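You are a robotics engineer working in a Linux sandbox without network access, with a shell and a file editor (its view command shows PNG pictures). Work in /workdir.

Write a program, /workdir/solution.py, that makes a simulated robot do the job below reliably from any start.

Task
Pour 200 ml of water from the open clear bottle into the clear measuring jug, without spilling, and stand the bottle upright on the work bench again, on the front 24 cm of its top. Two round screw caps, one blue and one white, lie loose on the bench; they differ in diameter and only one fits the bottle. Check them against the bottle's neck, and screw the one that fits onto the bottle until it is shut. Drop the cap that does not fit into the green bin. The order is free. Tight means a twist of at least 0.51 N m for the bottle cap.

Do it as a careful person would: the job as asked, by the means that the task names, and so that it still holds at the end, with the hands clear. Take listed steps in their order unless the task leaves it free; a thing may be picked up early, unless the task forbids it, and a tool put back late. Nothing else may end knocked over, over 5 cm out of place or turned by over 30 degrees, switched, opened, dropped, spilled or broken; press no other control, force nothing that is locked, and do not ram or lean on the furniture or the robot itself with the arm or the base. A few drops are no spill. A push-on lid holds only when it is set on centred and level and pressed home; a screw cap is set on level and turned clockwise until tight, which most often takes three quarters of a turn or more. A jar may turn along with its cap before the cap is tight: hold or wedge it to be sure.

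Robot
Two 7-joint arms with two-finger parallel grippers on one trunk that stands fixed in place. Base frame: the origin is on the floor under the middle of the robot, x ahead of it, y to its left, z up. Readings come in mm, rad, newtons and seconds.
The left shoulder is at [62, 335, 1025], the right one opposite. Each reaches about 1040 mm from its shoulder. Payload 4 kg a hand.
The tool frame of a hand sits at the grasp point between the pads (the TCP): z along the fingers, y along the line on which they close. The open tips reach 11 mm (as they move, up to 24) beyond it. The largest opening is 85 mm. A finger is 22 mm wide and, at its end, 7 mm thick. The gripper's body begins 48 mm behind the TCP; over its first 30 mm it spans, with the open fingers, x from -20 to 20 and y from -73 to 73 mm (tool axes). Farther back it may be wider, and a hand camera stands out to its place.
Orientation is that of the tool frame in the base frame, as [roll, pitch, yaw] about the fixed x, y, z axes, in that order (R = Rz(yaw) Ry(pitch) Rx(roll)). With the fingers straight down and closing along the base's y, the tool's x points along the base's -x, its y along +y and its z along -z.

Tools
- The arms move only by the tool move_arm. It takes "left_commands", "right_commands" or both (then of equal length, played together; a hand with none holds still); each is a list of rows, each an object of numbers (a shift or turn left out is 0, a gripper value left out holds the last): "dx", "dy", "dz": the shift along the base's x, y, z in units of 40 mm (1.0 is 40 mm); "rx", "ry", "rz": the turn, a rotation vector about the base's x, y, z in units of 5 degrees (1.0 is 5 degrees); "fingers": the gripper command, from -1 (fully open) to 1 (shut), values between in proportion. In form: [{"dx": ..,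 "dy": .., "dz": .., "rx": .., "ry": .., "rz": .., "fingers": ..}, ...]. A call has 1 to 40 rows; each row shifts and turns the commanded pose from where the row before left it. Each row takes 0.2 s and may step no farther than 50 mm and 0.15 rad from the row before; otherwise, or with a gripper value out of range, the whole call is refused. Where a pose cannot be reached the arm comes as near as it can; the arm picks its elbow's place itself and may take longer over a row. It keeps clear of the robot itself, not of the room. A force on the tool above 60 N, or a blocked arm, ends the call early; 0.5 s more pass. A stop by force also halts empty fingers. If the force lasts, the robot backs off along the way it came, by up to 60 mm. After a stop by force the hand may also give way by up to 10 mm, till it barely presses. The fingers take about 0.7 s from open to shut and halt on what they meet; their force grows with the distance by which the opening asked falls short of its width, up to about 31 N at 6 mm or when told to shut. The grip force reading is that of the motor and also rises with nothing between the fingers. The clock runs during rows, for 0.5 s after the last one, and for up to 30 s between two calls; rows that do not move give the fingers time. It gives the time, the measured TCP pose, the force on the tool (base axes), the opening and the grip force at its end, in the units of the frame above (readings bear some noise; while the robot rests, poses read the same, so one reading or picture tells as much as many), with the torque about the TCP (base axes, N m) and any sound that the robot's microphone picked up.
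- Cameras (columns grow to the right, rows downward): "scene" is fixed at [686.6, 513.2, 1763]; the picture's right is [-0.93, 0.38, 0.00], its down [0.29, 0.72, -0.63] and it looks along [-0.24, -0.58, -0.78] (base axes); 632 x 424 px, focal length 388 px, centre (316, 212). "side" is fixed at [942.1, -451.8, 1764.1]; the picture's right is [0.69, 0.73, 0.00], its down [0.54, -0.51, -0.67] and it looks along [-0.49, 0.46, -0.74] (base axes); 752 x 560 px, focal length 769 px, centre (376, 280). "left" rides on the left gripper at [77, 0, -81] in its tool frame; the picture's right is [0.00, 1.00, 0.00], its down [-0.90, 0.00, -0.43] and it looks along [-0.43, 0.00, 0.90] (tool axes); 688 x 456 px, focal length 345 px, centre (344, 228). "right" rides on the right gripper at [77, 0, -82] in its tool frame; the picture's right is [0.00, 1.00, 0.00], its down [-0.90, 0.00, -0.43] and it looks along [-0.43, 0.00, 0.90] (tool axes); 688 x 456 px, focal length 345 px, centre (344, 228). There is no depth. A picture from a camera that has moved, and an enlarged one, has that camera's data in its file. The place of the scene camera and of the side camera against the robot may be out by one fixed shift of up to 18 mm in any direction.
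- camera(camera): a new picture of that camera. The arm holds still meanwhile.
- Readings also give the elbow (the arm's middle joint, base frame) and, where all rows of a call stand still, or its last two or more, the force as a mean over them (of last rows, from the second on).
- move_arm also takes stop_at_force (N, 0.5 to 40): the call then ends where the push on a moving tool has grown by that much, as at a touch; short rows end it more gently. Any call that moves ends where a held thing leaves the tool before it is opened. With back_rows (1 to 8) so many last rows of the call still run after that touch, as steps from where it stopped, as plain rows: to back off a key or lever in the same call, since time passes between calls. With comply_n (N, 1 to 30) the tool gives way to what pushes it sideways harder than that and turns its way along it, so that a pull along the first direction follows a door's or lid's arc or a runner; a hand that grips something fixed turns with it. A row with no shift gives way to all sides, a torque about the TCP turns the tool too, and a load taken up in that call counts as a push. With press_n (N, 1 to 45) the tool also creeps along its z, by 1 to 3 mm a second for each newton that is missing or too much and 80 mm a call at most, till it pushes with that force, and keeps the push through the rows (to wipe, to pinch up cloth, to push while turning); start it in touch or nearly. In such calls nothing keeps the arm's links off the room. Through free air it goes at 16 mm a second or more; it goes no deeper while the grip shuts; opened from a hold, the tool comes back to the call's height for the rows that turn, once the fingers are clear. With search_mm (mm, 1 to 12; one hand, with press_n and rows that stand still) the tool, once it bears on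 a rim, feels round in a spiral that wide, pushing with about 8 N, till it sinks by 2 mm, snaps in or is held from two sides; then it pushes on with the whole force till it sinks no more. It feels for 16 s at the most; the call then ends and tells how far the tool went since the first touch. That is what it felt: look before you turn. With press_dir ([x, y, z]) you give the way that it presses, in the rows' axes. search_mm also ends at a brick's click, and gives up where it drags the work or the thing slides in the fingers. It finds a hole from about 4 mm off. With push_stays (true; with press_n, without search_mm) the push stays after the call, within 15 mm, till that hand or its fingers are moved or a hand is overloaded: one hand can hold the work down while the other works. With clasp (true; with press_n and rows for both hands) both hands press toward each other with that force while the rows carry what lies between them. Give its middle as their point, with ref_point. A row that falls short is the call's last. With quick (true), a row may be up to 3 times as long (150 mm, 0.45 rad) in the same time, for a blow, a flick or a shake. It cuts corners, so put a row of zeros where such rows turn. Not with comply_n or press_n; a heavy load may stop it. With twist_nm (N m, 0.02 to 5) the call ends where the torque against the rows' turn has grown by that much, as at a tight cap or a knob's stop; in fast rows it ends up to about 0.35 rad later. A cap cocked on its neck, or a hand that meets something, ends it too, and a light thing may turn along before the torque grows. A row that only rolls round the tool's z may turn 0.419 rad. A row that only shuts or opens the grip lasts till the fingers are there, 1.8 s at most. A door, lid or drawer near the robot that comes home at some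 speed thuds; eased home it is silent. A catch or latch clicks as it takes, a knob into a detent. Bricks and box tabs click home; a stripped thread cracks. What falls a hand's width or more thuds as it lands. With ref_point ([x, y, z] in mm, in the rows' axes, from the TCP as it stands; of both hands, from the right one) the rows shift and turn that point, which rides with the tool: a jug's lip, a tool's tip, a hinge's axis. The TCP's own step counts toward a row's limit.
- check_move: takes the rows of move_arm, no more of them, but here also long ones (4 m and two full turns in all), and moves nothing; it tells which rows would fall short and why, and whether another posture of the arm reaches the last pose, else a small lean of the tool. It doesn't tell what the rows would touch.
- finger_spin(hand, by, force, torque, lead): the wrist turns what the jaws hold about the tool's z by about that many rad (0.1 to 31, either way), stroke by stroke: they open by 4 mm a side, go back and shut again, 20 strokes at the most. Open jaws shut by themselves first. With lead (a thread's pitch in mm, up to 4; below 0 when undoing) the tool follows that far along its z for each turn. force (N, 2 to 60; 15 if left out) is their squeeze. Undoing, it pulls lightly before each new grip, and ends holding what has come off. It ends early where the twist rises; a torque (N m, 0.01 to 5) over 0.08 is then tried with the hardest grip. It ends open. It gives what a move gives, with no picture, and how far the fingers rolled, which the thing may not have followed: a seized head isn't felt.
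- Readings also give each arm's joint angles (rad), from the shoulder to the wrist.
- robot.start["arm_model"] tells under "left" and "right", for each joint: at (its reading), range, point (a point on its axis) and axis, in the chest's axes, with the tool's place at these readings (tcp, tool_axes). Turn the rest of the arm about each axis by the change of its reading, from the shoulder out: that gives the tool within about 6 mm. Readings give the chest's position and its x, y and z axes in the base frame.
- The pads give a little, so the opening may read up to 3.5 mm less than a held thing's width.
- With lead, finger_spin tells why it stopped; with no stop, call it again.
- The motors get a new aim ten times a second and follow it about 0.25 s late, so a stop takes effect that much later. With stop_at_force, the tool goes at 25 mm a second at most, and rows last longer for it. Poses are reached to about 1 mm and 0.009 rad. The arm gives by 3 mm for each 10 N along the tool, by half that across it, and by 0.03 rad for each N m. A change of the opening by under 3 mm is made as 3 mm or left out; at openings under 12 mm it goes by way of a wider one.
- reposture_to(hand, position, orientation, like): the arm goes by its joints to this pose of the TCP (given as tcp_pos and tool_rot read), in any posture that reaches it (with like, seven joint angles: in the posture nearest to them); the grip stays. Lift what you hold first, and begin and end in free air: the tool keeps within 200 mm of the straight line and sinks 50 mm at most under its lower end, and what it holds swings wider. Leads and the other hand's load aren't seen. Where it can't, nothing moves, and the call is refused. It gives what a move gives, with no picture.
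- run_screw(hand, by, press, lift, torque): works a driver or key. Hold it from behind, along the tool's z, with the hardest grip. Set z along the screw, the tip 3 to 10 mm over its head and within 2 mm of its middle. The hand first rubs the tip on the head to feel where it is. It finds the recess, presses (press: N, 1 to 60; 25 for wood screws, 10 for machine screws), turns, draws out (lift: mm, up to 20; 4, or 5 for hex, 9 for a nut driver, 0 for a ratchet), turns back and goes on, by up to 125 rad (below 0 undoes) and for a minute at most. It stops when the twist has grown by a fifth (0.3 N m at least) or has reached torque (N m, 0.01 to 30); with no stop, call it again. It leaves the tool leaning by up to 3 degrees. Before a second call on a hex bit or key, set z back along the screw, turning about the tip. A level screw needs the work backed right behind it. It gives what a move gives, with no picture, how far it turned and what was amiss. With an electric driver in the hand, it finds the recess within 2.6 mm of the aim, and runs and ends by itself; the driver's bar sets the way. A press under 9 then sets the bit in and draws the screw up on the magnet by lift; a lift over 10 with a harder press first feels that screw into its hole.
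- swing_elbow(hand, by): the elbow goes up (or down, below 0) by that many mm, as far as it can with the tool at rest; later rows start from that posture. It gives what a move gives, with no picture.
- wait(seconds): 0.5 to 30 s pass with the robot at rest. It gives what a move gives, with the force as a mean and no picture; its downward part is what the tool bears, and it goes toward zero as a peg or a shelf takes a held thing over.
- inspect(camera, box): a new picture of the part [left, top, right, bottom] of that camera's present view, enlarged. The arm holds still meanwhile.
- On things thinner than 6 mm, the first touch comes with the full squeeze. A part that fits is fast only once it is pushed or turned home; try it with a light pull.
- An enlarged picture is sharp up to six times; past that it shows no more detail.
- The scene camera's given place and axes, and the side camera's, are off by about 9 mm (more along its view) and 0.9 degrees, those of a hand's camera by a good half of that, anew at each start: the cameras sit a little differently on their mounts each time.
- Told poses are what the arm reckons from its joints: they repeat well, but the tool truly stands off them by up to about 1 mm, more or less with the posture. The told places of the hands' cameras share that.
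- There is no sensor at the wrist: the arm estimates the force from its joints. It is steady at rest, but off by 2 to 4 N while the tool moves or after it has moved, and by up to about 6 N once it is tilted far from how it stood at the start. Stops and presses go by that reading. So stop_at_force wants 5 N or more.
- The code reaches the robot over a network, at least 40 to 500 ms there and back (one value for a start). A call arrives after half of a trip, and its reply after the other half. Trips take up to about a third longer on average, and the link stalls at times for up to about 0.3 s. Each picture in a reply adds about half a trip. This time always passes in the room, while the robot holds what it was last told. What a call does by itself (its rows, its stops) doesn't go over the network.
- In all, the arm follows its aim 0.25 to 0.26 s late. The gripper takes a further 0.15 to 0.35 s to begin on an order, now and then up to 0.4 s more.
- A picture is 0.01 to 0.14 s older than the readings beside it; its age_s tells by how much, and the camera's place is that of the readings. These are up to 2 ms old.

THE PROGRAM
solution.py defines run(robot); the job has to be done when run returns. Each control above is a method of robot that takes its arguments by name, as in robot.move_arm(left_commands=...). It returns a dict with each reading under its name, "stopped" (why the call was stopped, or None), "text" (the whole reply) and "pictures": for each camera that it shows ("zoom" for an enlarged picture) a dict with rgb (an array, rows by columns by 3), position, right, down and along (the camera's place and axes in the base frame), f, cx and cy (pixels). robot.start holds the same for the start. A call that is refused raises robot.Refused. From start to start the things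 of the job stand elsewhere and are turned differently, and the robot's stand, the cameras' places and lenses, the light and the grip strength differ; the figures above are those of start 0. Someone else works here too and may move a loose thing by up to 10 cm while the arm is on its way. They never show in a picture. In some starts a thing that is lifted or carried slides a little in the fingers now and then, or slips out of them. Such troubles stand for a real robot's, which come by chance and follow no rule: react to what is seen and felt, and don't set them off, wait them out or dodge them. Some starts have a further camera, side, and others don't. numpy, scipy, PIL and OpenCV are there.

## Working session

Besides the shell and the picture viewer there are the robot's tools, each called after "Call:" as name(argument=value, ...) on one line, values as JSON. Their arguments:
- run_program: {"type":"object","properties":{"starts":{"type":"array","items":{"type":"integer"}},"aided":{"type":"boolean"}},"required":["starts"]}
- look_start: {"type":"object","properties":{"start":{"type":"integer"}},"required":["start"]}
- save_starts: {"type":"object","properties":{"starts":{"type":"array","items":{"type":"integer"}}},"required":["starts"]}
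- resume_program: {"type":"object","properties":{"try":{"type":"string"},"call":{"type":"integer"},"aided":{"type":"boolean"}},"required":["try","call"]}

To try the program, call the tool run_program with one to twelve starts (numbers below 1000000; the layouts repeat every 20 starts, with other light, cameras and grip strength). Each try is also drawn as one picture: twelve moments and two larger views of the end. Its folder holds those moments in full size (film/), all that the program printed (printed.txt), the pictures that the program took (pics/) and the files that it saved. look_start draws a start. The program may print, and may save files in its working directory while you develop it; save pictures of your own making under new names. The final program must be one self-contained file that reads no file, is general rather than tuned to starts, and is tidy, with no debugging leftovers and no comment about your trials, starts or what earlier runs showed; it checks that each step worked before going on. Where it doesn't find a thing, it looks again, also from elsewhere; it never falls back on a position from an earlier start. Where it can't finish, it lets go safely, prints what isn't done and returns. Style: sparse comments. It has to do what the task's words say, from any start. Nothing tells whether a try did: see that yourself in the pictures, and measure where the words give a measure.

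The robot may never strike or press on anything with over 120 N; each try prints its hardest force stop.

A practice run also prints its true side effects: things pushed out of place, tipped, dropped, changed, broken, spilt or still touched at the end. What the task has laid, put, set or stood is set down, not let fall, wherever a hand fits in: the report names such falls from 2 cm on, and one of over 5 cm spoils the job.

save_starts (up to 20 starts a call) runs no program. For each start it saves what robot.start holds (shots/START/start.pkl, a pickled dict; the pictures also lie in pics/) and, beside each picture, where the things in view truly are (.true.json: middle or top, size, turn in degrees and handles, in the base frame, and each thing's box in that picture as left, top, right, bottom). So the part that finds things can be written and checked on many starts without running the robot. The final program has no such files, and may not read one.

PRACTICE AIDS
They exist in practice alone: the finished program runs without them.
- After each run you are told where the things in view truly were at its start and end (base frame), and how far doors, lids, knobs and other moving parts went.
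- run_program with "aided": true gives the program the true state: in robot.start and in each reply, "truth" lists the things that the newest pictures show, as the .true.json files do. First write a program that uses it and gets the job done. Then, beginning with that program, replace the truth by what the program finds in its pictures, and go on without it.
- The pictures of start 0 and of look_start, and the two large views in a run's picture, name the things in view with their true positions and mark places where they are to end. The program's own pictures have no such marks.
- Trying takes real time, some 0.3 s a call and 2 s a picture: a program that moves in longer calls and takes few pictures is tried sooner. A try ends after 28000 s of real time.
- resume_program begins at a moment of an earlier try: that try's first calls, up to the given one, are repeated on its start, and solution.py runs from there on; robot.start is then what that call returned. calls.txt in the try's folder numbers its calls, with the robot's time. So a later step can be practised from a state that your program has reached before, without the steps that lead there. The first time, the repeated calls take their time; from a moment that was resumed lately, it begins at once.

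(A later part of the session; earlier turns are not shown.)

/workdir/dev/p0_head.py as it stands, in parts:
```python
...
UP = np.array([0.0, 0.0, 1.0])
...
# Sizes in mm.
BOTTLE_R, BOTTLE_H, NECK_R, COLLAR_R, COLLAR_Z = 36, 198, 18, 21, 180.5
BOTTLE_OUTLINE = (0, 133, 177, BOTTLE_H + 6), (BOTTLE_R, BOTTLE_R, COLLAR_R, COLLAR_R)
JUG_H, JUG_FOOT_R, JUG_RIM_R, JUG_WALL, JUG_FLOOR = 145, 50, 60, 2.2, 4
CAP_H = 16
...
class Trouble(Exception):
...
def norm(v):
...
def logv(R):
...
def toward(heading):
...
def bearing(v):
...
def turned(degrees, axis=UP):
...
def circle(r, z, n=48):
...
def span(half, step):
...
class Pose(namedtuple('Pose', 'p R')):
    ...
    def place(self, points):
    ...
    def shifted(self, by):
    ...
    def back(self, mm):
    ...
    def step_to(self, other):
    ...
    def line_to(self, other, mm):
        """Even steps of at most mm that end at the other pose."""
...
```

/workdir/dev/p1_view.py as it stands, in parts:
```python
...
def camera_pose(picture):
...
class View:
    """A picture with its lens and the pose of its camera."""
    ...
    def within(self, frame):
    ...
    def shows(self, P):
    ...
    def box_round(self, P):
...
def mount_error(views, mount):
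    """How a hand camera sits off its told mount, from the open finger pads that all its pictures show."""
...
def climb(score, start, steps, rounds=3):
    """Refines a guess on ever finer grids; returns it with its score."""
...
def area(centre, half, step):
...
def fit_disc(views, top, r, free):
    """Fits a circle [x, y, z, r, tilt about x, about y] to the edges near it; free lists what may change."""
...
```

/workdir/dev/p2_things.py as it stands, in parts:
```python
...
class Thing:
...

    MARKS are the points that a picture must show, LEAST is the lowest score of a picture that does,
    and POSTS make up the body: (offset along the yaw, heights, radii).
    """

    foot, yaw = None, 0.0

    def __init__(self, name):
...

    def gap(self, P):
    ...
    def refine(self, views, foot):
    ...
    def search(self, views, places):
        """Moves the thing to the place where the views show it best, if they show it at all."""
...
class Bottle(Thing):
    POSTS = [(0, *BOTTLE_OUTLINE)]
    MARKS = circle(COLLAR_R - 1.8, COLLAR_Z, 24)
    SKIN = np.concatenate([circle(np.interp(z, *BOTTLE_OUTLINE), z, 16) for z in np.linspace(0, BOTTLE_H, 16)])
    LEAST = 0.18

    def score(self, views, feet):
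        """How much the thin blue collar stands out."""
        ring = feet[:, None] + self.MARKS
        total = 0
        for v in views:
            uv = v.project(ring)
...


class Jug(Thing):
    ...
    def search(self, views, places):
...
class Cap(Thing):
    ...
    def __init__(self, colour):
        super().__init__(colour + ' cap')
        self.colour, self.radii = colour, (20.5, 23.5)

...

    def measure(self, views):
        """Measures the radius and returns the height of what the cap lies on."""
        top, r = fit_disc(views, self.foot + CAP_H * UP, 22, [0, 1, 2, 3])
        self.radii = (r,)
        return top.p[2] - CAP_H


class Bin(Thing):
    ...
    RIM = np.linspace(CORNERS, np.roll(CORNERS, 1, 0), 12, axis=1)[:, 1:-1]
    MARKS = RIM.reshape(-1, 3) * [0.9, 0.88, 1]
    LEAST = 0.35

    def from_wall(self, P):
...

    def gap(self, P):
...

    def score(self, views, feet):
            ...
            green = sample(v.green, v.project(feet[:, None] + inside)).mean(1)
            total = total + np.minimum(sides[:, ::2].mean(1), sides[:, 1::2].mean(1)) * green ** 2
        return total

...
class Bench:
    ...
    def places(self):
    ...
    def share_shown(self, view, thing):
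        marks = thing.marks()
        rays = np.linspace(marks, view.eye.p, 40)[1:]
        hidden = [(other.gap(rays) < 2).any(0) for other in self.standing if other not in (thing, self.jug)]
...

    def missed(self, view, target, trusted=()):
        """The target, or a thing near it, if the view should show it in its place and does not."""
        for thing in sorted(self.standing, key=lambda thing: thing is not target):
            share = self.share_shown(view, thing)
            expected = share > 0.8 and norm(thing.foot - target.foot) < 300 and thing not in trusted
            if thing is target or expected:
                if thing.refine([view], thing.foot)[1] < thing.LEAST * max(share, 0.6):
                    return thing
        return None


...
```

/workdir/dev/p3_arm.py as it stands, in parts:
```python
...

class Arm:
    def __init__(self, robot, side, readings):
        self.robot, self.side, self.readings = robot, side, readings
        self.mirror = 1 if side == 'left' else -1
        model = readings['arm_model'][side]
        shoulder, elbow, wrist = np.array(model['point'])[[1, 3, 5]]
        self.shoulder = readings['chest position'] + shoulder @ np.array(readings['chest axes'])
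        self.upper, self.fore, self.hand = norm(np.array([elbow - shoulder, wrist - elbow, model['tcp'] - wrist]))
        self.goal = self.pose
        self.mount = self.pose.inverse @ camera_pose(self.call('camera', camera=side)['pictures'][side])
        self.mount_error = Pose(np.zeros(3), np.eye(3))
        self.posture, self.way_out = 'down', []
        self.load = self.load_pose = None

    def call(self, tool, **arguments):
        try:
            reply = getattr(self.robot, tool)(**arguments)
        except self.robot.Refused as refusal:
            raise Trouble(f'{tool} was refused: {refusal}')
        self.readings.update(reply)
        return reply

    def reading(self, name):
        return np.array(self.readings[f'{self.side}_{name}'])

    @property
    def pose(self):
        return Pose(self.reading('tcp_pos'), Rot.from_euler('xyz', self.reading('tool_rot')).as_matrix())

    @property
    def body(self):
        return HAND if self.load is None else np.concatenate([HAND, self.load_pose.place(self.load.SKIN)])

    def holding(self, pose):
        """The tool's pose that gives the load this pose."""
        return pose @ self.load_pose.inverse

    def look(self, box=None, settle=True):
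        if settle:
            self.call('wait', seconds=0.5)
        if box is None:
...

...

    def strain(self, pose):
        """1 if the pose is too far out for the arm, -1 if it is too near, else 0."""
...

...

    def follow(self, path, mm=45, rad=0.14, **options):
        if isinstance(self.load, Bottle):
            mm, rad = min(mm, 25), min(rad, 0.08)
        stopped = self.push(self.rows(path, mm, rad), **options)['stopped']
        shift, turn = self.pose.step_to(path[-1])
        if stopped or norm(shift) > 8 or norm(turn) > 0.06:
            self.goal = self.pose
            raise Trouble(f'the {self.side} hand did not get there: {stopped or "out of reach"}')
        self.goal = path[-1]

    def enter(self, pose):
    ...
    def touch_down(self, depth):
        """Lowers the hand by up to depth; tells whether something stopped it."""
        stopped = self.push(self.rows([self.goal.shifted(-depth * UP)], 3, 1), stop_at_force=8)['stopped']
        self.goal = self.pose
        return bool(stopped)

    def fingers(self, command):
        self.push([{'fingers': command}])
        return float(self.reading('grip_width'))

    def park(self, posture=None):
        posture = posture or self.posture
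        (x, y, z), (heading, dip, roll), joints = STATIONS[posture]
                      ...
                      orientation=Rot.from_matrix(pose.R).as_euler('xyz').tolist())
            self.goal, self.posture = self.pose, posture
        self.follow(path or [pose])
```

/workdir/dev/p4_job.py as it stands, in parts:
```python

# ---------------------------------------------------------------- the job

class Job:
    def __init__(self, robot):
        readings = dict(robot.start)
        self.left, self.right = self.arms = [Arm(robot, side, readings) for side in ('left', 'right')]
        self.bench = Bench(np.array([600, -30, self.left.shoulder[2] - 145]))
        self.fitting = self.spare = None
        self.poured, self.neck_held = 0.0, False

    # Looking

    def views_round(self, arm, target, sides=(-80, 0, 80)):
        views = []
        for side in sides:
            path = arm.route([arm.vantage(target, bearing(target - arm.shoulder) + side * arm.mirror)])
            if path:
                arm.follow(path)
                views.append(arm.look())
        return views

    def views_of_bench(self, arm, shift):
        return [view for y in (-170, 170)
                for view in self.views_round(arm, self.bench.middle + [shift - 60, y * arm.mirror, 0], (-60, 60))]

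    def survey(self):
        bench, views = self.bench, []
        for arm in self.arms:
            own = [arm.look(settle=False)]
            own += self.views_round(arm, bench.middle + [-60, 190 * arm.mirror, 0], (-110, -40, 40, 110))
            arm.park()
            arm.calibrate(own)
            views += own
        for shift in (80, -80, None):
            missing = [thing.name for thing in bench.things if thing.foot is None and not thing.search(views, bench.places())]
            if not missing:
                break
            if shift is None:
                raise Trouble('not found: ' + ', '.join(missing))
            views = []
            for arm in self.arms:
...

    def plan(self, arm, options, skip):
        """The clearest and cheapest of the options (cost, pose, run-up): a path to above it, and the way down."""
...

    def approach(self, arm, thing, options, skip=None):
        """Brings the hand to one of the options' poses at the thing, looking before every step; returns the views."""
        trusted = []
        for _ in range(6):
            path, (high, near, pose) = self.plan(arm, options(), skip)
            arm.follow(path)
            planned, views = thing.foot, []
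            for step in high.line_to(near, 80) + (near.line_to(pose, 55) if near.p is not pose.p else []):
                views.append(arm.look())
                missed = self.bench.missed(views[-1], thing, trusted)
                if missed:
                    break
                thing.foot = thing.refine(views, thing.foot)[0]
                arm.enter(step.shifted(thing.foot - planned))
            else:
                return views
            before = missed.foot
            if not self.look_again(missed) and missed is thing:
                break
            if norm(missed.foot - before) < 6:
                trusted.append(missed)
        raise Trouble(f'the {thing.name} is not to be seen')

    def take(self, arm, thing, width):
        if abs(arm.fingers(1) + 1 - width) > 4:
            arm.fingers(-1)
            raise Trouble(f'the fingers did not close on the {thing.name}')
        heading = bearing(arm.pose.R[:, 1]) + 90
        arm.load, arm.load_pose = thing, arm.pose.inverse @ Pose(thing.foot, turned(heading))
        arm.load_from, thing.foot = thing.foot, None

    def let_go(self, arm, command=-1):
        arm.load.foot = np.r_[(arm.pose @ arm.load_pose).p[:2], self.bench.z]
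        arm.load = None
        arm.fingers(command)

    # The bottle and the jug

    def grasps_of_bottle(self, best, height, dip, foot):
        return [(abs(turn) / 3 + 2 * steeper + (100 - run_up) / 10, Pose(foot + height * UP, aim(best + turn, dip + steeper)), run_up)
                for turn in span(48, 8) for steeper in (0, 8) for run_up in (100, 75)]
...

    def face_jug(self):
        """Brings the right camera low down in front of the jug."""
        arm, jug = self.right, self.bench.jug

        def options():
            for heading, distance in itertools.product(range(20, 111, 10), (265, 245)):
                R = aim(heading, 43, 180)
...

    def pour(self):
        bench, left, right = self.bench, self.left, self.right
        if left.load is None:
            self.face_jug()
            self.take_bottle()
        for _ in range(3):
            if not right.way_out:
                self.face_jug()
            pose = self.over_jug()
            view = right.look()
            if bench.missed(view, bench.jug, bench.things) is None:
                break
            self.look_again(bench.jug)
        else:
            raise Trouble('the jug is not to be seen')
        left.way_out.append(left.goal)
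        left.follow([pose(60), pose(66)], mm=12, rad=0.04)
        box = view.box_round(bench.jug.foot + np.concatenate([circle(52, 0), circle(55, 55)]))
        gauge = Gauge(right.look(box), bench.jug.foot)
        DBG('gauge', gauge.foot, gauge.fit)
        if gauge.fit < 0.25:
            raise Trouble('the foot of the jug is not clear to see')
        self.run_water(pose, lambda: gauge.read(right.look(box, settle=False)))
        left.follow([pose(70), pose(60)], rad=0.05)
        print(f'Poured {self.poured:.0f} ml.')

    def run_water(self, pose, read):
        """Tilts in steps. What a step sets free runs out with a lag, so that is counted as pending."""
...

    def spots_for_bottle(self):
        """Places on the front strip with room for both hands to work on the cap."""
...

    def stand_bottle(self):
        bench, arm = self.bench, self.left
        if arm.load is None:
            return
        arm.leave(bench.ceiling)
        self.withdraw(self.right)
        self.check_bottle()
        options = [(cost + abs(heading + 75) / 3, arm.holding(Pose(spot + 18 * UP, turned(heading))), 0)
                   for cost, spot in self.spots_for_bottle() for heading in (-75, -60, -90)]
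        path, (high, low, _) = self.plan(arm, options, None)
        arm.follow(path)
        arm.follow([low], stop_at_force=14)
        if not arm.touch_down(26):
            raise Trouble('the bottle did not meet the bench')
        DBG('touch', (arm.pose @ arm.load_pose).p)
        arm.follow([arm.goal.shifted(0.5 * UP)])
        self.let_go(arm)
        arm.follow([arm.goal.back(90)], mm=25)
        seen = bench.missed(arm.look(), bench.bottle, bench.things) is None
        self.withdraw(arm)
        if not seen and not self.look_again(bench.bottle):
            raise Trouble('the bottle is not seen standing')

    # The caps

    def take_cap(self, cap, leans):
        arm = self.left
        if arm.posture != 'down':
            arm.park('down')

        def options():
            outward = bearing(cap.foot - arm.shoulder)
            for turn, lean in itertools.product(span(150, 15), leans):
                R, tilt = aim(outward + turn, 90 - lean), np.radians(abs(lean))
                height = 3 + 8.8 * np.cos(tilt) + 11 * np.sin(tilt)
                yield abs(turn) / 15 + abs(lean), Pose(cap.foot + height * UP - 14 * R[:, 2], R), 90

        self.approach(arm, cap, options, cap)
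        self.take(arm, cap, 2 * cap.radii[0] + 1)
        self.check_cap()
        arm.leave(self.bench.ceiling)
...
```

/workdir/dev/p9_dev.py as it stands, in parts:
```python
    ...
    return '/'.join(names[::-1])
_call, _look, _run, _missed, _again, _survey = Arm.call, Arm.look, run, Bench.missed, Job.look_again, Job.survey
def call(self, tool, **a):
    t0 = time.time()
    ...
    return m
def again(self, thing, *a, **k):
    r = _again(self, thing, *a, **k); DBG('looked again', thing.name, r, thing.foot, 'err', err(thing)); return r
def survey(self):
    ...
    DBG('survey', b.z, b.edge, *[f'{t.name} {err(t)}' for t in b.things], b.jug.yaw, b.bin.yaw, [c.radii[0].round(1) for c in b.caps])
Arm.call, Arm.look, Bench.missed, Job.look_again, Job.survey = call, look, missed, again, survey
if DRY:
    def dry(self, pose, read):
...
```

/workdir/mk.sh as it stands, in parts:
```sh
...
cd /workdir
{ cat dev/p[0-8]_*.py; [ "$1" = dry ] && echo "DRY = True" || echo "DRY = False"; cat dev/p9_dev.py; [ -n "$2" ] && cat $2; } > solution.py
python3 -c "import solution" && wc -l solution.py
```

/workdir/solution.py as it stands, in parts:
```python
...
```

```bash
cd /workdir; mkdir -p old/v1 && cp dev/p[0-9]_*.py old/v1/ && python3 - <<'E'
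import re
def sub(path, a, b):
    s=open(path).read(); assert s.count(a)==1,(path,a,s.count(a)); open(path,'w').write(s.replace(a,b))
p='dev/p2_things.py'
sub(p,'''    MARKS are the points that a picture must show, LEAST is the lowest score of a picture that does,
    and POSTS make up the body: (offset along the yaw, heights, radii).
    """

    foot, yaw = None, 0.0
''','''    MARKS are the points that a picture taken from over EYE_HEIGHT must show, LEAST is the lowest score
    of a picture that does, and POSTS make up the body: (offset along the yaw, heights, radii).
    """

    EYE_HEIGHT = 0
    foot, yaw = None, 0.0
''')
sub(p,'''    POSTS = [(0, *BOTTLE_OUTLINE)]
    MARKS = circle(COLLAR_R - 1.8, COLLAR_Z, 24)
''','''    """It is told by the thin blue collar under its neck, or by the cap once that is on."""

    POSTS = [(0, *BOTTLE_OUTLINE)]
    MARKS = circle(COLLAR_R - COLLAR_BAND / 2, COLLAR_Z, 24)
''')
sub(p,'''    LEAST = 0.18

    def score(self, views, feet):
        """How much the thin blue collar stands out."""
        ring = feet[:, None] + self.MARKS
        total = 0
''','''    LEAST, EYE_HEIGHT = 0.17, COLLAR_Z + 10
    cap = None

    def score(self, views, feet):
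        if self.cap:
            return self.cap.score(views, feet + SEAT_Z * UP)
        return self.collar_score(views, feet[:, None] + self.MARKS)

    def collar_radius(self, views):
        radii = np.arange(14, 28, 0.1)
        rings = self.foot + np.array([circle(r - COLLAR_BAND / 2, COLLAR_Z, 24) for r in radii])
        return radii[gaussian_filter1d(self.collar_score(views, rings), 6).argmax()]

    @staticmethod
    def collar_score(views, ring):
        total = 0
''')
sub(p,"sides[:, 1::2].mean(1)) * green ** 2","sides[:, 1::2].mean(1)) * green")
sub(p,'''    MARKS = RIM.reshape(-1, 3) * [0.9, 0.88, 1]
    LEAST = 0.35
''','''    MARKS = RIM.reshape(-1, 3) * [0.9, 0.88, 1]
    LEAST = 0.28
''')
sub(p,'''        marks = thing.marks()
''','''        if view.eye.p[2] < self.z + thing.EYE_HEIGHT:
            return 0
        marks = thing.marks()
''')
sub(p,'''    def missed(self, view, target, trusted=()):
        """The target, or a thing near it, if the view should show it in its place and does not."""
        for thing in sorted(self.standing, key=lambda thing: thing is not target):
            share = self.share_shown(view, thing)
            expected = share > 0.8 and norm(thing.foot - target.foot) < 300 and thing not in trusted
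            if thing is target or expected:
                if thing.refine([view], thing.foot)[1] < thing.LEAST * max(share, 0.6):
                    return thing
        return None
''','''    def missed(self, view, target, trusted=()):
        """The target, or a thing near it, if the view should show it in its place and does not."""
        for thing in sorted(self.standing, key=lambda thing: thing is not target):
            if thing in trusted or norm(thing.foot - target.foot) > 300:
                continue
            share = self.share_shown(view, thing)
            if share > (0.55 if thing is target else 0.8) and thing.refine([view], thing.foot)[1] < thing.LEAST * share:
                return thing
        return None
''')
p='dev/p0_head.py'
sub(p,'''BOTTLE_R, BOTTLE_H, NECK_R, COLLAR_R, COLLAR_Z = 36, 198, 18, 21, 180.5
''','''BOTTLE_R, BOTTLE_H, NECK_R, SEAT_Z = 36, 198, 18, 187
COLLAR_R, COLLAR_BAND, COLLAR_Z = 21, 3.6, 180.5
''')
p='dev/p3_arm.py'
s=open(p).read()
a=s.index('class Arm:')
s=s[:a]+'''class Arm:
    def __init__(self, robot, side, readings):
        self.robot, self.side, self.readings = robot, side, readings
        self.mirror = 1 if side == 'left' else -1
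        model = readings['arm_model'][side]
        shoulder, elbow, wrist = np.array(model['point'])[[1, 3, 5]]
        self.shoulder = readings['chest position'] + shoulder @ np.array(readings['chest axes'])
        self.upper, self.fore, self.hand = norm(np.array([elbow - shoulder, wrist - elbow, model['tcp'] - wrist]))
        self.mount, self.calibrated = self.pose.inverse @ camera_pose(readings['pictures'][side]), False
        self.posture, self.way_out = 'down', []
        self.load = self.load_pose = None

    def call(self, tool, **arguments):
        try:
            reply = getattr(self.robot, tool)(**arguments)
        except self.robot.Refused as refusal:
            raise Trouble(f'{tool} was refused: {refusal}')
        self.readings.update(reply)
        return reply

    def reading(self, name):
        return np.array(self.readings[f'{self.side}_{name}'])

    @property
    def pose(self):
        return Pose(self.reading('tcp_pos'), Rot.from_euler('xyz', self.reading('tool_rot')).as_matrix())

    @property
    def heading(self):
        return bearing(self.pose.R[:, 1]) + 90

    @property
    def body(self):
        return HAND if self.load is None else np.concatenate([HAND, self.load_pose.place(self.load.SKIN)])

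    @property
    def carried(self):
        """The pose of the load's foot."""
        return self.pose @ self.load_pose

    def holding(self, pose):
        """The tool's pose that gives the load this pose."""
        return pose @ self.load_pose.inverse

    def look(self, box=None, settle=True):
        if settle:
            self.call('wait', seconds=0.5)
        if box is None:
            picture = self.call('camera', camera=self.side)['pictures'][self.side]
        else:
            picture = self.call('inspect', camera=self.side, box=[round(v) for v in box.tolist()])['pictures']['zoom']
        return View(picture, self.pose @ self.mount)

    def calibrate(self, views):
        error = mount_error(views, self.mount)
        self.mount, self.calibrated = self.mount @ error, True
        for view in views:
            view.eye = view.eye @ error

'''+s[s.index('    def strain(self'):]
s=s.replace('self.goal = self.pose\n        return bool(stopped)','return bool(stopped)').replace("            self.goal, self.posture = self.pose, posture\n","            self.posture = posture\n")
open(p,'w').write(s)
sub(p,'''    def follow(self, path, mm=45, rad=0.14, **options):
        if isinstance(self.load, Bottle):
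            mm, rad = min(mm, 25), min(rad, 0.08)
        stopped = self.push(self.rows(path, mm, rad), **options)['stopped']
        shift, turn = self.pose.step_to(path[-1])
        if stopped or norm(shift) > 8 or norm(turn) > 0.06:
            self.goal = self.pose
            raise Trouble(f'the {self.side} hand did not get there: {stopped or "out of reach"}')
        self.goal = path[-1]
''','''    def follow(self, path, mm=45, rad=0.14, exact=True, **options):
        if isinstance(self.load, Bottle):
            mm, rad = min(mm, 25), min(rad, 0.08)
        stopped = self.push(self.rows(path, mm, rad), **options)['stopped']
        if self.load and not self.grips(self.load):
            lost, self.load = self.load, None
            raise Trouble(f'the {lost.name} has slipped out of the hand')
        shift, turn = self.pose.step_to(path[-1])
        if stopped or exact and (norm(shift) > 8 or norm(turn) > 0.06):
            raise Trouble(f'the {self.side} hand did not get there: {stopped or "out of reach"}')
''')
sub(p,'''        stopped = self.push(self.rows([self.goal.shifted(-depth * UP)], 3, 1), stop_at_force=8)['stopped']
        return bool(stopped)

    def fingers(self, command):
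        self.push([{'fingers': command}])
        return float(self.reading('grip_width'))
''','''        return bool(self.push(self.rows([self.pose.shifted(-depth * UP)], 3, 1), stop_at_force=8)['stopped'])

    def fingers(self, command):
        self.push([{'fingers': command}])

    def grips(self, thing):
        return abs(self.reading('grip_width') + 1 - thing.width) < 4.5

    def grip(self, thing):
        self.fingers(1)
        if not self.grips(thing):
            raise Trouble(f'the fingers did not close on the {thing.name}')

    def take(self, thing):
        self.grip(thing)
        self.load, self.load_pose = thing, self.pose.inverse @ Pose(thing.foot, turned(self.heading))
        thing.foot = None
''')
s=open(p).read().replace('self.goal','self.pose'); open(p,'w').write(s)
sub(p,'''    def park(self, posture=None):
''','''    def adopt(self, posture):
        if posture != self.posture:
            self.park(posture)

    def park(self, posture=None):
''')
p='dev/p2_things.py'
sub(p,"    cap = None\n","    width, cap = 2 * BOTTLE_R, None\n")
sub(p,'''    def measure(self, views):
        """Measures the radius and returns the height of what the cap lies on."""
        top, r = fit_disc(views, self.foot + CAP_H * UP, 22, [0, 1, 2, 3])
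        self.radii = (r,)
''','''    def measure(self, views):
        """Measures the cap's width and returns the height of what it lies on."""
        top, r = fit_disc(views, self.foot + CAP_H * UP, 22, [0, 1, 2, 3])
        self.radii, self.width = (r,), 2 * r + 0.6
''')
sub(p,"self.colour, self.radii = colour, (20.5, 23.5)","self.colour, self.radii, self.width = colour, (20.5, 23.5), None")
E
sed -n '/def route/,$p' dev/p3_arm.py
cat > tmp/q.py <<'E'
exec(open('tmp/lg3.py').read())
for run in ('008_start0','008_start3'):
    vs,calls=load(run); T=vs[9].truth; T=truth(int(run[-1]))
    b=Bottle('bottle'); b.foot=foot_of(T,'bottle'); print('collar',b.collar_radius(vs[:10]))
    x=Bin('green bin'); x.foot=foot_of(T,'green bin'); x.yaw=T['passed bin']['yaw']
    print([(i,round(float(x.refine([v],x.foot)[1]),2)) for i,v in enumerate(vs) if v.shows(x.marks()).mean()>.7])
E
python3 tmp/q.py
```

```text
    def route(self, way):
        """A path to the first of these poses from which the others are in reach; the tool may spin the long way."""
        end, (shift, turn) = way[0], self.pose.step_to(way[0])
        spin = -2 * np.pi * np.sign(turn @ self.pose.R[:, 2]) * UP
        paths = [[end]]
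        if self.posture == 'down':
            paths.append([Pose(self.pose.p + shift * k, rotv(turn * k) @ self.pose.R @ rotv(spin * k))
                          for k in (0.25, 0.5, 0.75, 1)])
        return next((path for path in paths if self.reaches(path + way[1:])), None)

    def push(self, rows, **options):
        for first in range(0, len(rows), 40):
            reply = self.call('move_arm', **{self.side + '_commands': rows[first:first + 40]}, **options)
            if reply['stopped']:
                break
        return reply

    def follow(self, path, mm=45, rad=0.14, exact=True, **options):
        if isinstance(self.load, Bottle):
            mm, rad = min(mm, 25), min(rad, 0.08)
        stopped = self.push(self.rows(path, mm, rad), **options)['stopped']
        if self.load and not self.grips(self.load):
            lost, self.load = self.load, None
            raise Trouble(f'the {lost.name} has slipped out of the hand')
        shift, turn = self.pose.step_to(path[-1])
        if stopped or exact and (norm(shift) > 8 or norm(turn) > 0.06):
            raise Trouble(f'the {self.side} hand did not get there: {stopped or "out of reach"}')

    def enter(self, pose):
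        """A slow step down among the things, to be retraced by leave."""
        self.way_out.append(self.pose)
        self.follow([pose], mm=20, stop_at_force=14)

    def leave(self, height):
        """Retraces the way in and rises until hand and load are over the height."""
        path = self.way_out[::-1] or [self.pose]
        self.way_out = []
        self.follow(path + [self.lifted(path[-1], height)], mm=30)

    def touch_down(self, depth):
        """Lowers the hand by up to depth; tells whether something stopped it."""
        return bool(self.push(self.rows([self.pose.shifted(-depth * UP)], 3, 1), stop_at_force=8)['stopped'])

    def fingers(self, command):
        self.push([{'fingers': command}])

    def grips(self, thing):
        return abs(self.reading('grip_width') + 1 - thing.width) < 4.5

    def grip(self, thing):
        self.fingers(1)
        if not self.grips(thing):
            raise Trouble(f'the fingers did not close on the {thing.name}')

    def take(self, thing):
        self.grip(thing)
        self.load, self.load_pose = thing, self.pose.inverse @ Pose(thing.foot, turned(self.heading))
        thing.foot = None

    def adopt(self, posture):
        if posture != self.posture:
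            self.park(posture)

    def park(self, posture=None):
        posture = posture or self.posture
        (x, y, z), (heading, dip, roll), joints = STATIONS[posture]
        pose = Pose(np.array([x, y * self.mirror, z], float), aim(heading * self.mirror, dip, roll * self.mirror))
        if posture != self.posture:
            self.park()
        path = self.route([pose]) if posture == self.posture else None
        if path is None:
            if isinstance(self.load, Bottle):
                raise Trouble('the bottle cannot be carried back upright')
            self.call('reposture_to', hand=self.side, position=pose.p.tolist(), like=list(joints),
                      orientation=Rot.from_matrix(pose.R).as_euler('xyz').tolist())
            self.posture = posture
        self.follow(path or [pose])
collar 20.49999999999998
[(0, 0.88), (1, 0.78), (2, 0.91), (3, 0.95), (4, 0.91), (5, 0.16), (10, 0.1), (11, 0.04), (12, 0.01), (13, 0.94), (14, 0.34), (15, 0.52), (16, 0.11), (17, 0.02), (18, 0.01), (25, 0.1), (28, 0.38), (39, 0.92), (40, 0.92), (52, 0.91), (53, 0.7), (54, 0.48), (55, 0.34), (56, 0.44), (57, 0.29), (60, 0.61), (61, 0.95), (62, 0.84), (63, 0.77), (64, 0.46), (65, 0.35), (66, 0.44), (67, 0.29), (70, 0.52), (71, 0.94), (72, 0.86), (73, 0.72), (74, 0.43), (75, 0.35), (76, 0.44), (77, 0.28), (80, 0.49), (81, 0.93), (82, 0.85), (83, 0.72), (84, 0.44), (85, 0.34), (86, 0.43), (87, 0.28)]
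collar 20.599999999999977
[(0, 0.88), (1, 0.59), (2, 0.94), (3, 0.42), (4, 0.76), (5, 0.02), (10, 0.8), (11, 0.42), (12, 0.35), (19, 0.31), (22, 0.42), (35, 0.85), (38, 0.95), (39, 0.78), (46, 0.85)]
```

```bash
cd /workdir; sed -i 's/    MARKS = RIM.reshape(-1, 3) \* \[0.9, 0.88, 1\]\n    LEAST = 0.28/XX/' dev/p2_things.py; python3 - <<'E'
def sub(path, a, b):
    s=open(path).read(); assert s.count(a)==1,(path,a,s.count(a)); open(path,'w').write(s.replace(a,b))
sub('dev/p2_things.py','''[0.9, 0.88, 1]
    LEAST = 0.28
''','''[0.9, 0.88, 1]
    LEAST = 0.21
''')
old=open('dev/p4_job.py').read()
def part(a,b): return old[old.index(a):old.index(b)]
new='''

# ---------------------------------------------------------------- the job

class Job:
    def __init__(self, robot):
        readings = dict(robot.start)
        self.left, self.right = self.arms = [Arm(robot, side, readings) for side in ('left', 'right')]
        self.bench = Bench(np.array([600, -30, self.left.shoulder[2] - 145]))
        self.fitting = self.spare = None
        self.poured = 0.0

    # Looking

    def views_round(self, arm, target):
        views = [arm.look()]
        for side in (-110, -40, 40, 110):
            path = arm.route([arm.vantage(target, bearing(target - arm.shoulder) + side * arm.mirror)])
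            if path:
                arm.follow(path, exact=False)
                views.append(arm.look())
        arm.park()
        if not arm.calibrated:
            arm.calibrate(views)
        return views

    def survey(self):
        """Looks over the bench, again from other places while a thing is not found; returns the things still unseen."""
        bench, views = self.bench, []
        unseen = [thing for thing in bench.things if thing not in (self.left.load, bench.bottle.cap)]
        for x, y in ((-60, 190), (30, 110), (-110, 330)):
            fresh = []
            for arm in self.arms:
                if arm.load is not bench.bottle:
                    arm.adopt('down')
                    fresh += self.views_round(arm, bench.middle + [x, y * arm.mirror, 0])
            views += fresh
            unseen = [thing for thing in unseen if not thing.search(fresh, bench.places())]
            if not unseen:
                break
        return views, unseen

    def take_stock(self):
        """Finds everything and checks the caps against the neck: the one that fits is as wide as the neck's collar."""
        views, unseen = self.survey()
        if unseen:
            raise Trouble('not found: ' + ', '.join(thing.name for thing in unseen))
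        self.bench.measure(views)
        collar = self.bench.bottle.collar_radius(views)
        self.fitting, self.spare = sorted(self.bench.caps, key=lambda cap: abs(cap.radii[0] - collar))
        print(f'The collar of the neck is {2 * collar:.0f} mm wide: the {self.fitting.name} '
              f'({2 * self.fitting.radii[0]:.0f} mm) fits, the {self.spare.name} ({2 * self.spare.radii[0]:.0f} mm) does not.')

    def withdraw(self, *arms):
        for arm in arms:
            arm.leave(self.bench.ceiling)
            arm.park()

    def look_again(self, arm, thing, view):
        """Looks for the thing near its last place in the view, then all over the bench; tells whether it is seen."""
        if thing.search([view], area(thing.foot, 130, 2.5)):
            arm.leave(self.bench.ceiling)
            return True
        posture = arm.posture
        self.withdraw(*self.arms)
        unseen = self.survey()[1]
        arm.adopt(posture)
        return thing not in unseen

    # Getting to things

'''+part('    def plan(self','    def approach(self')+'''    def approach(self, arm, thing, options, skip=None):
        """Brings the hand to one of the options' poses at the thing, looking before every step; returns the last view."""
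        bench, trusted = self.bench, []
        for _ in range(6):
            if thing.foot is None:
                break
            path, (high, near, pose) = self.plan(arm, options(), skip)
            arm.follow(path)
            planned, views = thing.foot, []
            for step in high.line_to(near, 80) + (near.line_to(pose, 55) if norm(pose.p - near.p) else []):
                view = arm.look()
                missed = bench.missed(view, thing, trusted)
                if missed:
                    break
                if bench.share_shown(view, thing) > 0.55 and thing not in trusted:
                    views.append(view)
                    thing.foot = thing.refine(views, thing.foot)[0]
                arm.enter(step.shifted(thing.foot - planned))
            else:
                return view
            before = missed.foot
            if not self.look_again(arm, missed, view) and missed is thing:
                break
            if norm(missed.foot - before) < 6:
                trusted.append(missed)
        raise Trouble(f'the {thing.name} is not to be seen')

    def let_go(self, arm, opening=-1):
        arm.load.foot = np.r_[arm.carried.p[:2], self.bench.z]
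        arm.load = None
        arm.fingers(opening)

    def free_spots(self):
        """Places on the front strip with room for both hands to work on the bottle, each with its cost."""
        bench = self.bench
        for x, y in itertools.product((80, 110, 140, 170), range(100, 381, 20)):
            spot = np.array([bench.edge + x, y, bench.z])
            room = min(thing.gap(spot + 8 * UP) for thing in bench.standing)
            if room > BOTTLE_R + 20 and not self.left.strain(Pose(spot + 270 * UP, aim(0, 90))):
                yield max(0, 140 - room) + abs(x - 110) / 5 + abs(y - 260) / 8, spot

    def set_down(self):
        """Stands what the left hand holds on a free spot and backs off."""
        arm = self.left
        best = -75 if arm.posture == 'level' else 60
        options = [(cost + abs(turn) / 3, arm.holding(Pose(spot + 24 * UP, turned(best + turn))), 0)
                   for cost, spot in self.free_spots() for turn in (0, 15, -15)]
        path, (_, low, _) = self.plan(arm, options, None)
        arm.follow(path)
        arm.enter(low)
        if not arm.touch_down(38):
            raise Trouble(f'the {arm.load.name} did not meet the bench')
        DBG('touch', arm.carried.p)
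        arm.follow([arm.pose.shifted(0.5 * UP)])
        self.let_go(arm)
        arm.way_out = []
        arm.follow([arm.pose.back(90)], mm=25)

    # The bottle and the jug

    def grasps_of_bottle(self, best, height, run_ups):
        grip = self.bench.bottle.foot + height * UP
        for turn, dip, run_up in itertools.product(span(48, 8), (10, 18), run_ups):
            yield abs(turn) / 3 + 2 * (dip - 10) + (run_ups[0] - run_up) / 10, Pose(grip, aim(best + turn, dip)), run_up

    def take_bottle(self):
        arm, bottle = self.left, self.bench.bottle
        arm.adopt('level')
        self.approach(arm, bottle, lambda: self.grasps_of_bottle(-65, 106, (100, 75)), bottle)
        arm.take(bottle)
        arm.way_out = []
        arm.follow([arm.pose.shifted(15 * UP)], mm=8)
        arm.leave(self.bench.ceiling)
        DBG('bottle lifted', arm.look() and arm.reading('grip_width'))

'''+part('    def face_jug(self','    def pour(self').replace('''        arm, jug = self.right, self.bench.jug

        def options''','''        arm, jug = self.right, self.bench.jug
        arm.adopt('down')

        def options''')+'''    def pour(self):
        bench, left, right = self.bench, self.left, self.right
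        if self.poured:
            raise Trouble(f'only about {self.poured:.0f} ml were poured')
        if left.load is None:
            self.face_jug()
            self.take_bottle()
        if not right.way_out:
            self.face_jug()
        pose = self.over_jug()
        view = right.look()
        if bench.missed(view, bench.jug, [thing for thing in bench.things if thing is not bench.jug]):
            raise Trouble('the jug has moved')
        left.way_out.append(left.pose)
        left.follow([pose(60), pose(66)], mm=12, rad=0.04)
        box = view.box_round(bench.jug.foot + np.concatenate([circle(52, 0), circle(55, 55)]))
        gauge = Gauge(right.look(box), bench.jug.foot)
        DBG('gauge', gauge.foot, gauge.fit)
        if gauge.fit < 0.25:
            raise Trouble('the foot of the jug is not clear to see')
        self.run_water(pose, lambda: gauge.read(right.look(box, settle=False)))
        left.follow([pose(70), pose(60)], rad=0.05)
        left.leave(bench.ceiling)
        self.withdraw(right)
        print(f'Poured {self.poured:.0f} ml.')

'''+part('    def run_water(self','    def spots_for_bottle(self')+'''    def stand_bottle(self):
        bench, arm = self.bench, self.left
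        if arm.load is not bench.bottle:
            if bench.bottle.foot is None:
                raise Trouble('the bottle is not to be seen')
            if BOTTLE_R < bench.bottle.foot[0] - bench.edge < FRONT_STRIP - BOTTLE_R:
                return
            self.take_bottle()
        DBG('bottle carried', arm.look() and arm.reading('grip_width'))
        self.set_down()
        view = arm.look()
        if bench.missed(view, bench.bottle, bench.caps + [bench.bin, bench.jug]) and not self.look_again(arm, bench.bottle, view):
            raise Trouble('the bottle is not seen standing')
        self.withdraw(arm)

    # The caps

    def take_cap(self, cap, leans):
        arm = self.left
        if arm.load is cap:
            return
        if arm.load:
            self.set_down()
            self.withdraw(arm)
        arm.adopt('down')

        def options():
            outward = bearing(cap.foot - arm.shoulder)
            for turn, lean in itertools.product(span(150, 15), leans):
                R, tilt = aim(outward + turn, 90 - lean), np.radians(abs(lean))
                height = 3 + 8.8 * np.cos(tilt) + 11 * np.sin(tilt)
                yield abs(turn - 30) / 15 + abs(lean), Pose(cap.foot + height * UP - 14 * R[:, 2], R), 90

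        self.approach(arm, cap, options, cap)
        arm.take(cap)
        top, radius = fit_disc([arm.look().within(arm.carried)], CAP_H * UP, cap.radii[0], [0, 1, 3])
        arm.load_pose, cap.radii = arm.load_pose @ Pose(top.p * [1, 0, 0], np.eye(3)), (radius,)
        DBG('cap taken', top.p, radius, arm.reading('grip_width'))
        arm.leave(self.bench.ceiling)

    def follow_slide(self, view):
        """Notes how the cap has slid or tipped between the pads."""
        arm, cap = self.left, self.left.load
        view = view.within(arm.carried)
        slid = climb(lambda feet: cap.score([view], feet), np.zeros(3), (2, 0, 2))[0]
        top = fit_disc([view], slid + CAP_H * UP, cap.radii[0], [0, 2, 5])[0]
        DBG('cap in hand', slid, top.p, np.degrees(logv(top.R)), arm.reading('grip_width'))
        R = top.R if norm(logv(top.R)) > 0.05 else np.eye(3)
        arm.load_pose = arm.load_pose @ Pose(top.p - R @ (CAP_H * UP), R)

    def over_neck(self, pose_at):
        arm, bottle = self.left, self.bench.bottle
        outward, now = bearing(bottle.foot - arm.shoulder), arm.heading
        return [(abs(turn - 45) / 15 + abs((outward + turn - now + 180) % 360 - 180) / 30, *pose_at(outward + turn))
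                for turn in span(120, 15)]

    def seat_cap(self):
        """Lowers the cap until it has sunk over the neck, and lets go of it there."""
        arm, bottle = self.left, self.bench.bottle
        self.take_cap(self.fitting, (0, 8, -8, 16, -16))
        self.follow_slide(self.approach(arm, bottle, lambda: self.over_neck(
            lambda heading: (arm.holding(Pose(bottle.foot + (BOTTLE_H + 75) * UP, turned(heading))), 0))))
        DBG('neck', bottle.foot)
        level = turned(arm.heading)
        for offset in (np.zeros(3), *circle(2.2, 0, 6)):
            arm.follow([arm.holding(Pose(bottle.foot + offset + (BOTTLE_H + 7) * UP, level))], mm=15, stop_at_force=14)
            touched = arm.touch_down(22)
            DBG('seat', touched, arm.carried.p - bottle.foot)
            if touched and arm.carried.p[2] < bottle.foot[2] + BOTTLE_H - 6:
                bottle.cap, arm.load = arm.load, None
                arm.fingers(-0.45)
                return
            arm.follow([arm.holding(Pose(bottle.foot + offset + (BOTTLE_H + 7) * UP, level))], mm=15)
        raise Trouble('the cap does not go over the neck')

    def hold_bottle(self):
        arm, bottle = self.right, self.bench.bottle
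        path, (_, near, pose) = self.plan(arm, self.grasps_of_bottle(65, 85, (170,)), bottle)
        arm.follow(path)
        arm.enter(near)
        arm.enter(pose)
        arm.grip(bottle)

    def cap_on_neck(self, free):
        bottle = self.bench.bottle
        return fit_disc([self.left.look()], bottle.foot + (SEAT_Z + CAP_H) * UP, bottle.cap.radii[0], free)[0]

    def shut_bottle(self):
        bench, left, right, bottle = self.bench, self.left, self.right, self.bench.bottle

        def spinning(heading):
            return Pose(bottle.foot + (SEAT_Z + 26.5) * UP, aim(heading, 90))

        right.adopt('level')
        if bottle.cap is None:
            self.seat_cap()
        else:
            left.adopt('down')
            self.approach(left, bottle, lambda: self.over_neck(lambda heading: (spinning(heading), 70)), bottle)
            left.fingers(-0.45)
        DBG('loose', *self.cap_on_neck([0, 1, 2, 4, 5]))
        self.hold_bottle()
        top = self.cap_on_neck([0, 1])
        DBG('held', right.reading('grip_width'), top.p - bottle.foot, left.pose.p - bottle.foot)
        bottle.foot = np.r_[top.p[:2], bench.z]
        left.follow([spinning(left.heading)], mm=10)
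        rolled = []
        for _ in range(4):
            reply = left.call('finger_spin', hand='left', by=8, force=25, torque=TIGHT_NM, lead=3)
            rolled.append(reply['fingers rolled'])
            DBG('spin', reply['stopped'], reply['fingers rolled'], reply['strokes'], left.pose.p - bottle.foot, left.reading('grip_width'))
            if reply['stopped'] and rolled[-1] < 0.3:
                break
        else:
            raise Trouble('the cap does not come tight')
        top = self.cap_on_neck([0, 1, 2, 4, 5])
        DBG('tight', top.p - bottle.foot, np.degrees(logv(top.R)))
        left.way_out = []
        left.leave(bench.ceiling)
        left.fingers(-1)
        right.fingers(-1)
        self.withdraw(left, right)

    def bin_spare_cap(self):
        arm, box, cap = self.left, self.bench.bin, self.spare
        if cap.foot is not None and box.from_wall(cap.foot) < 0:
            return
        self.take_cap(cap, span(36, 6))

        def options():
            outward = bearing(box.foot - arm.shoulder)
            for along, turn, lean in itertools.product((-25, 0, 25), span(120, 15), (0, 10, 20, 30)):
                R = turned(-lean, toward(outward + 90)) @ aim(outward + turn, 90)
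                foot = box.foot + along * toward(box.yaw) + (15 + lean / 3) * UP
                yield abs(along) / 8 + abs(turn) / 20 + lean / 3, Pose(foot - R @ arm.load_pose.p, R), 90

        self.approach(arm, box, options)
        self.let_go(arm, -0.5)
        arm.leave(self.bench.ceiling)
        arm.fingers(-1)
        if not (cap.search([arm.look()] * 2, area(box.foot, 80, 2)) and box.from_wall(cap.foot) < 0):
            cap.foot = None
            raise Trouble(f'the {cap.name} is not seen in the bin')
        arm.park()

    # The whole

    def clear_hands(self):
        for arm in self.arms:
            if arm.load is None:
                arm.fingers(-1 if arm is self.right else min(1 - (arm.reading('grip_width') + 16) / 42.5, 0))
        for arm in self.arms:
            self.withdraw(arm)
            if arm.load is None:
                arm.fingers(-1)

    def attempt(self, step):
        """Does the step; after trouble, gets the hands clear, looks over the bench and tries again."""
        for tries_left in (2, 1, 0):
            try:
                step()
                return True
            except Trouble as trouble:
                print(f'Trouble: {trouble}.')
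                DBG('TROUBLE', step.__name__, trouble)
                self.clear_hands()
                self.survey()
        return False


def run(robot):
    job = Job(robot)
    undone = {job.pour: 'pouring the water', job.stand_bottle: 'standing the bottle on the front of the bench',
              job.shut_bottle: 'shutting the bottle', job.bin_spare_cap: 'putting the other cap into the bin'}
    try:
        job.take_stock()
        for step in list(undone):
            if job.attempt(step):
                del undone[step]
    except Trouble as trouble:
        print(f'Giving up: {trouble}.')
    print('Not done: ' + '; '.join(undone.values()) + '.' if undone else 'The job is done.')
'''
new=new.replace("min(1 - (arm.reading('grip_width') + 16) / 42.5, 0)","np.clip(1 - (arm.reading('grip_width') + 16) / 42.5, -1, -0.45)")
open('dev/p4_job.py','w').write(new)
s=open('dev/p9_dev.py').read()
s=s.replace("Job.look_again, Job.survey\n","Job.look_again, Job.take_stock\n",1).replace("Job.look_again, Job.survey = call","Job.look_again, Job.take_stock = call")
s=s.replace("def again(self, thing, *a, **k):\n    r = _again(self, thing, *a, **k);","def again(self, arm, thing, *a, **k):\n    r = _again(self, arm, thing, *a, **k);")
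s=s.replace("def survey(self):\n    _survey(self)","def stock(self):\n    _survey(self)").replace("again, survey\n","again, stock\n")
open('dev/p9_dev.py','w').write(s)
E
grep -n "arm.goal\|left.goal\|\.goal" dev/p[0-9]*.py; ./mk.sh dry; python3 -m pyflakes solution.py 2>/dev/null | head
```

```text
1256 solution.py
```

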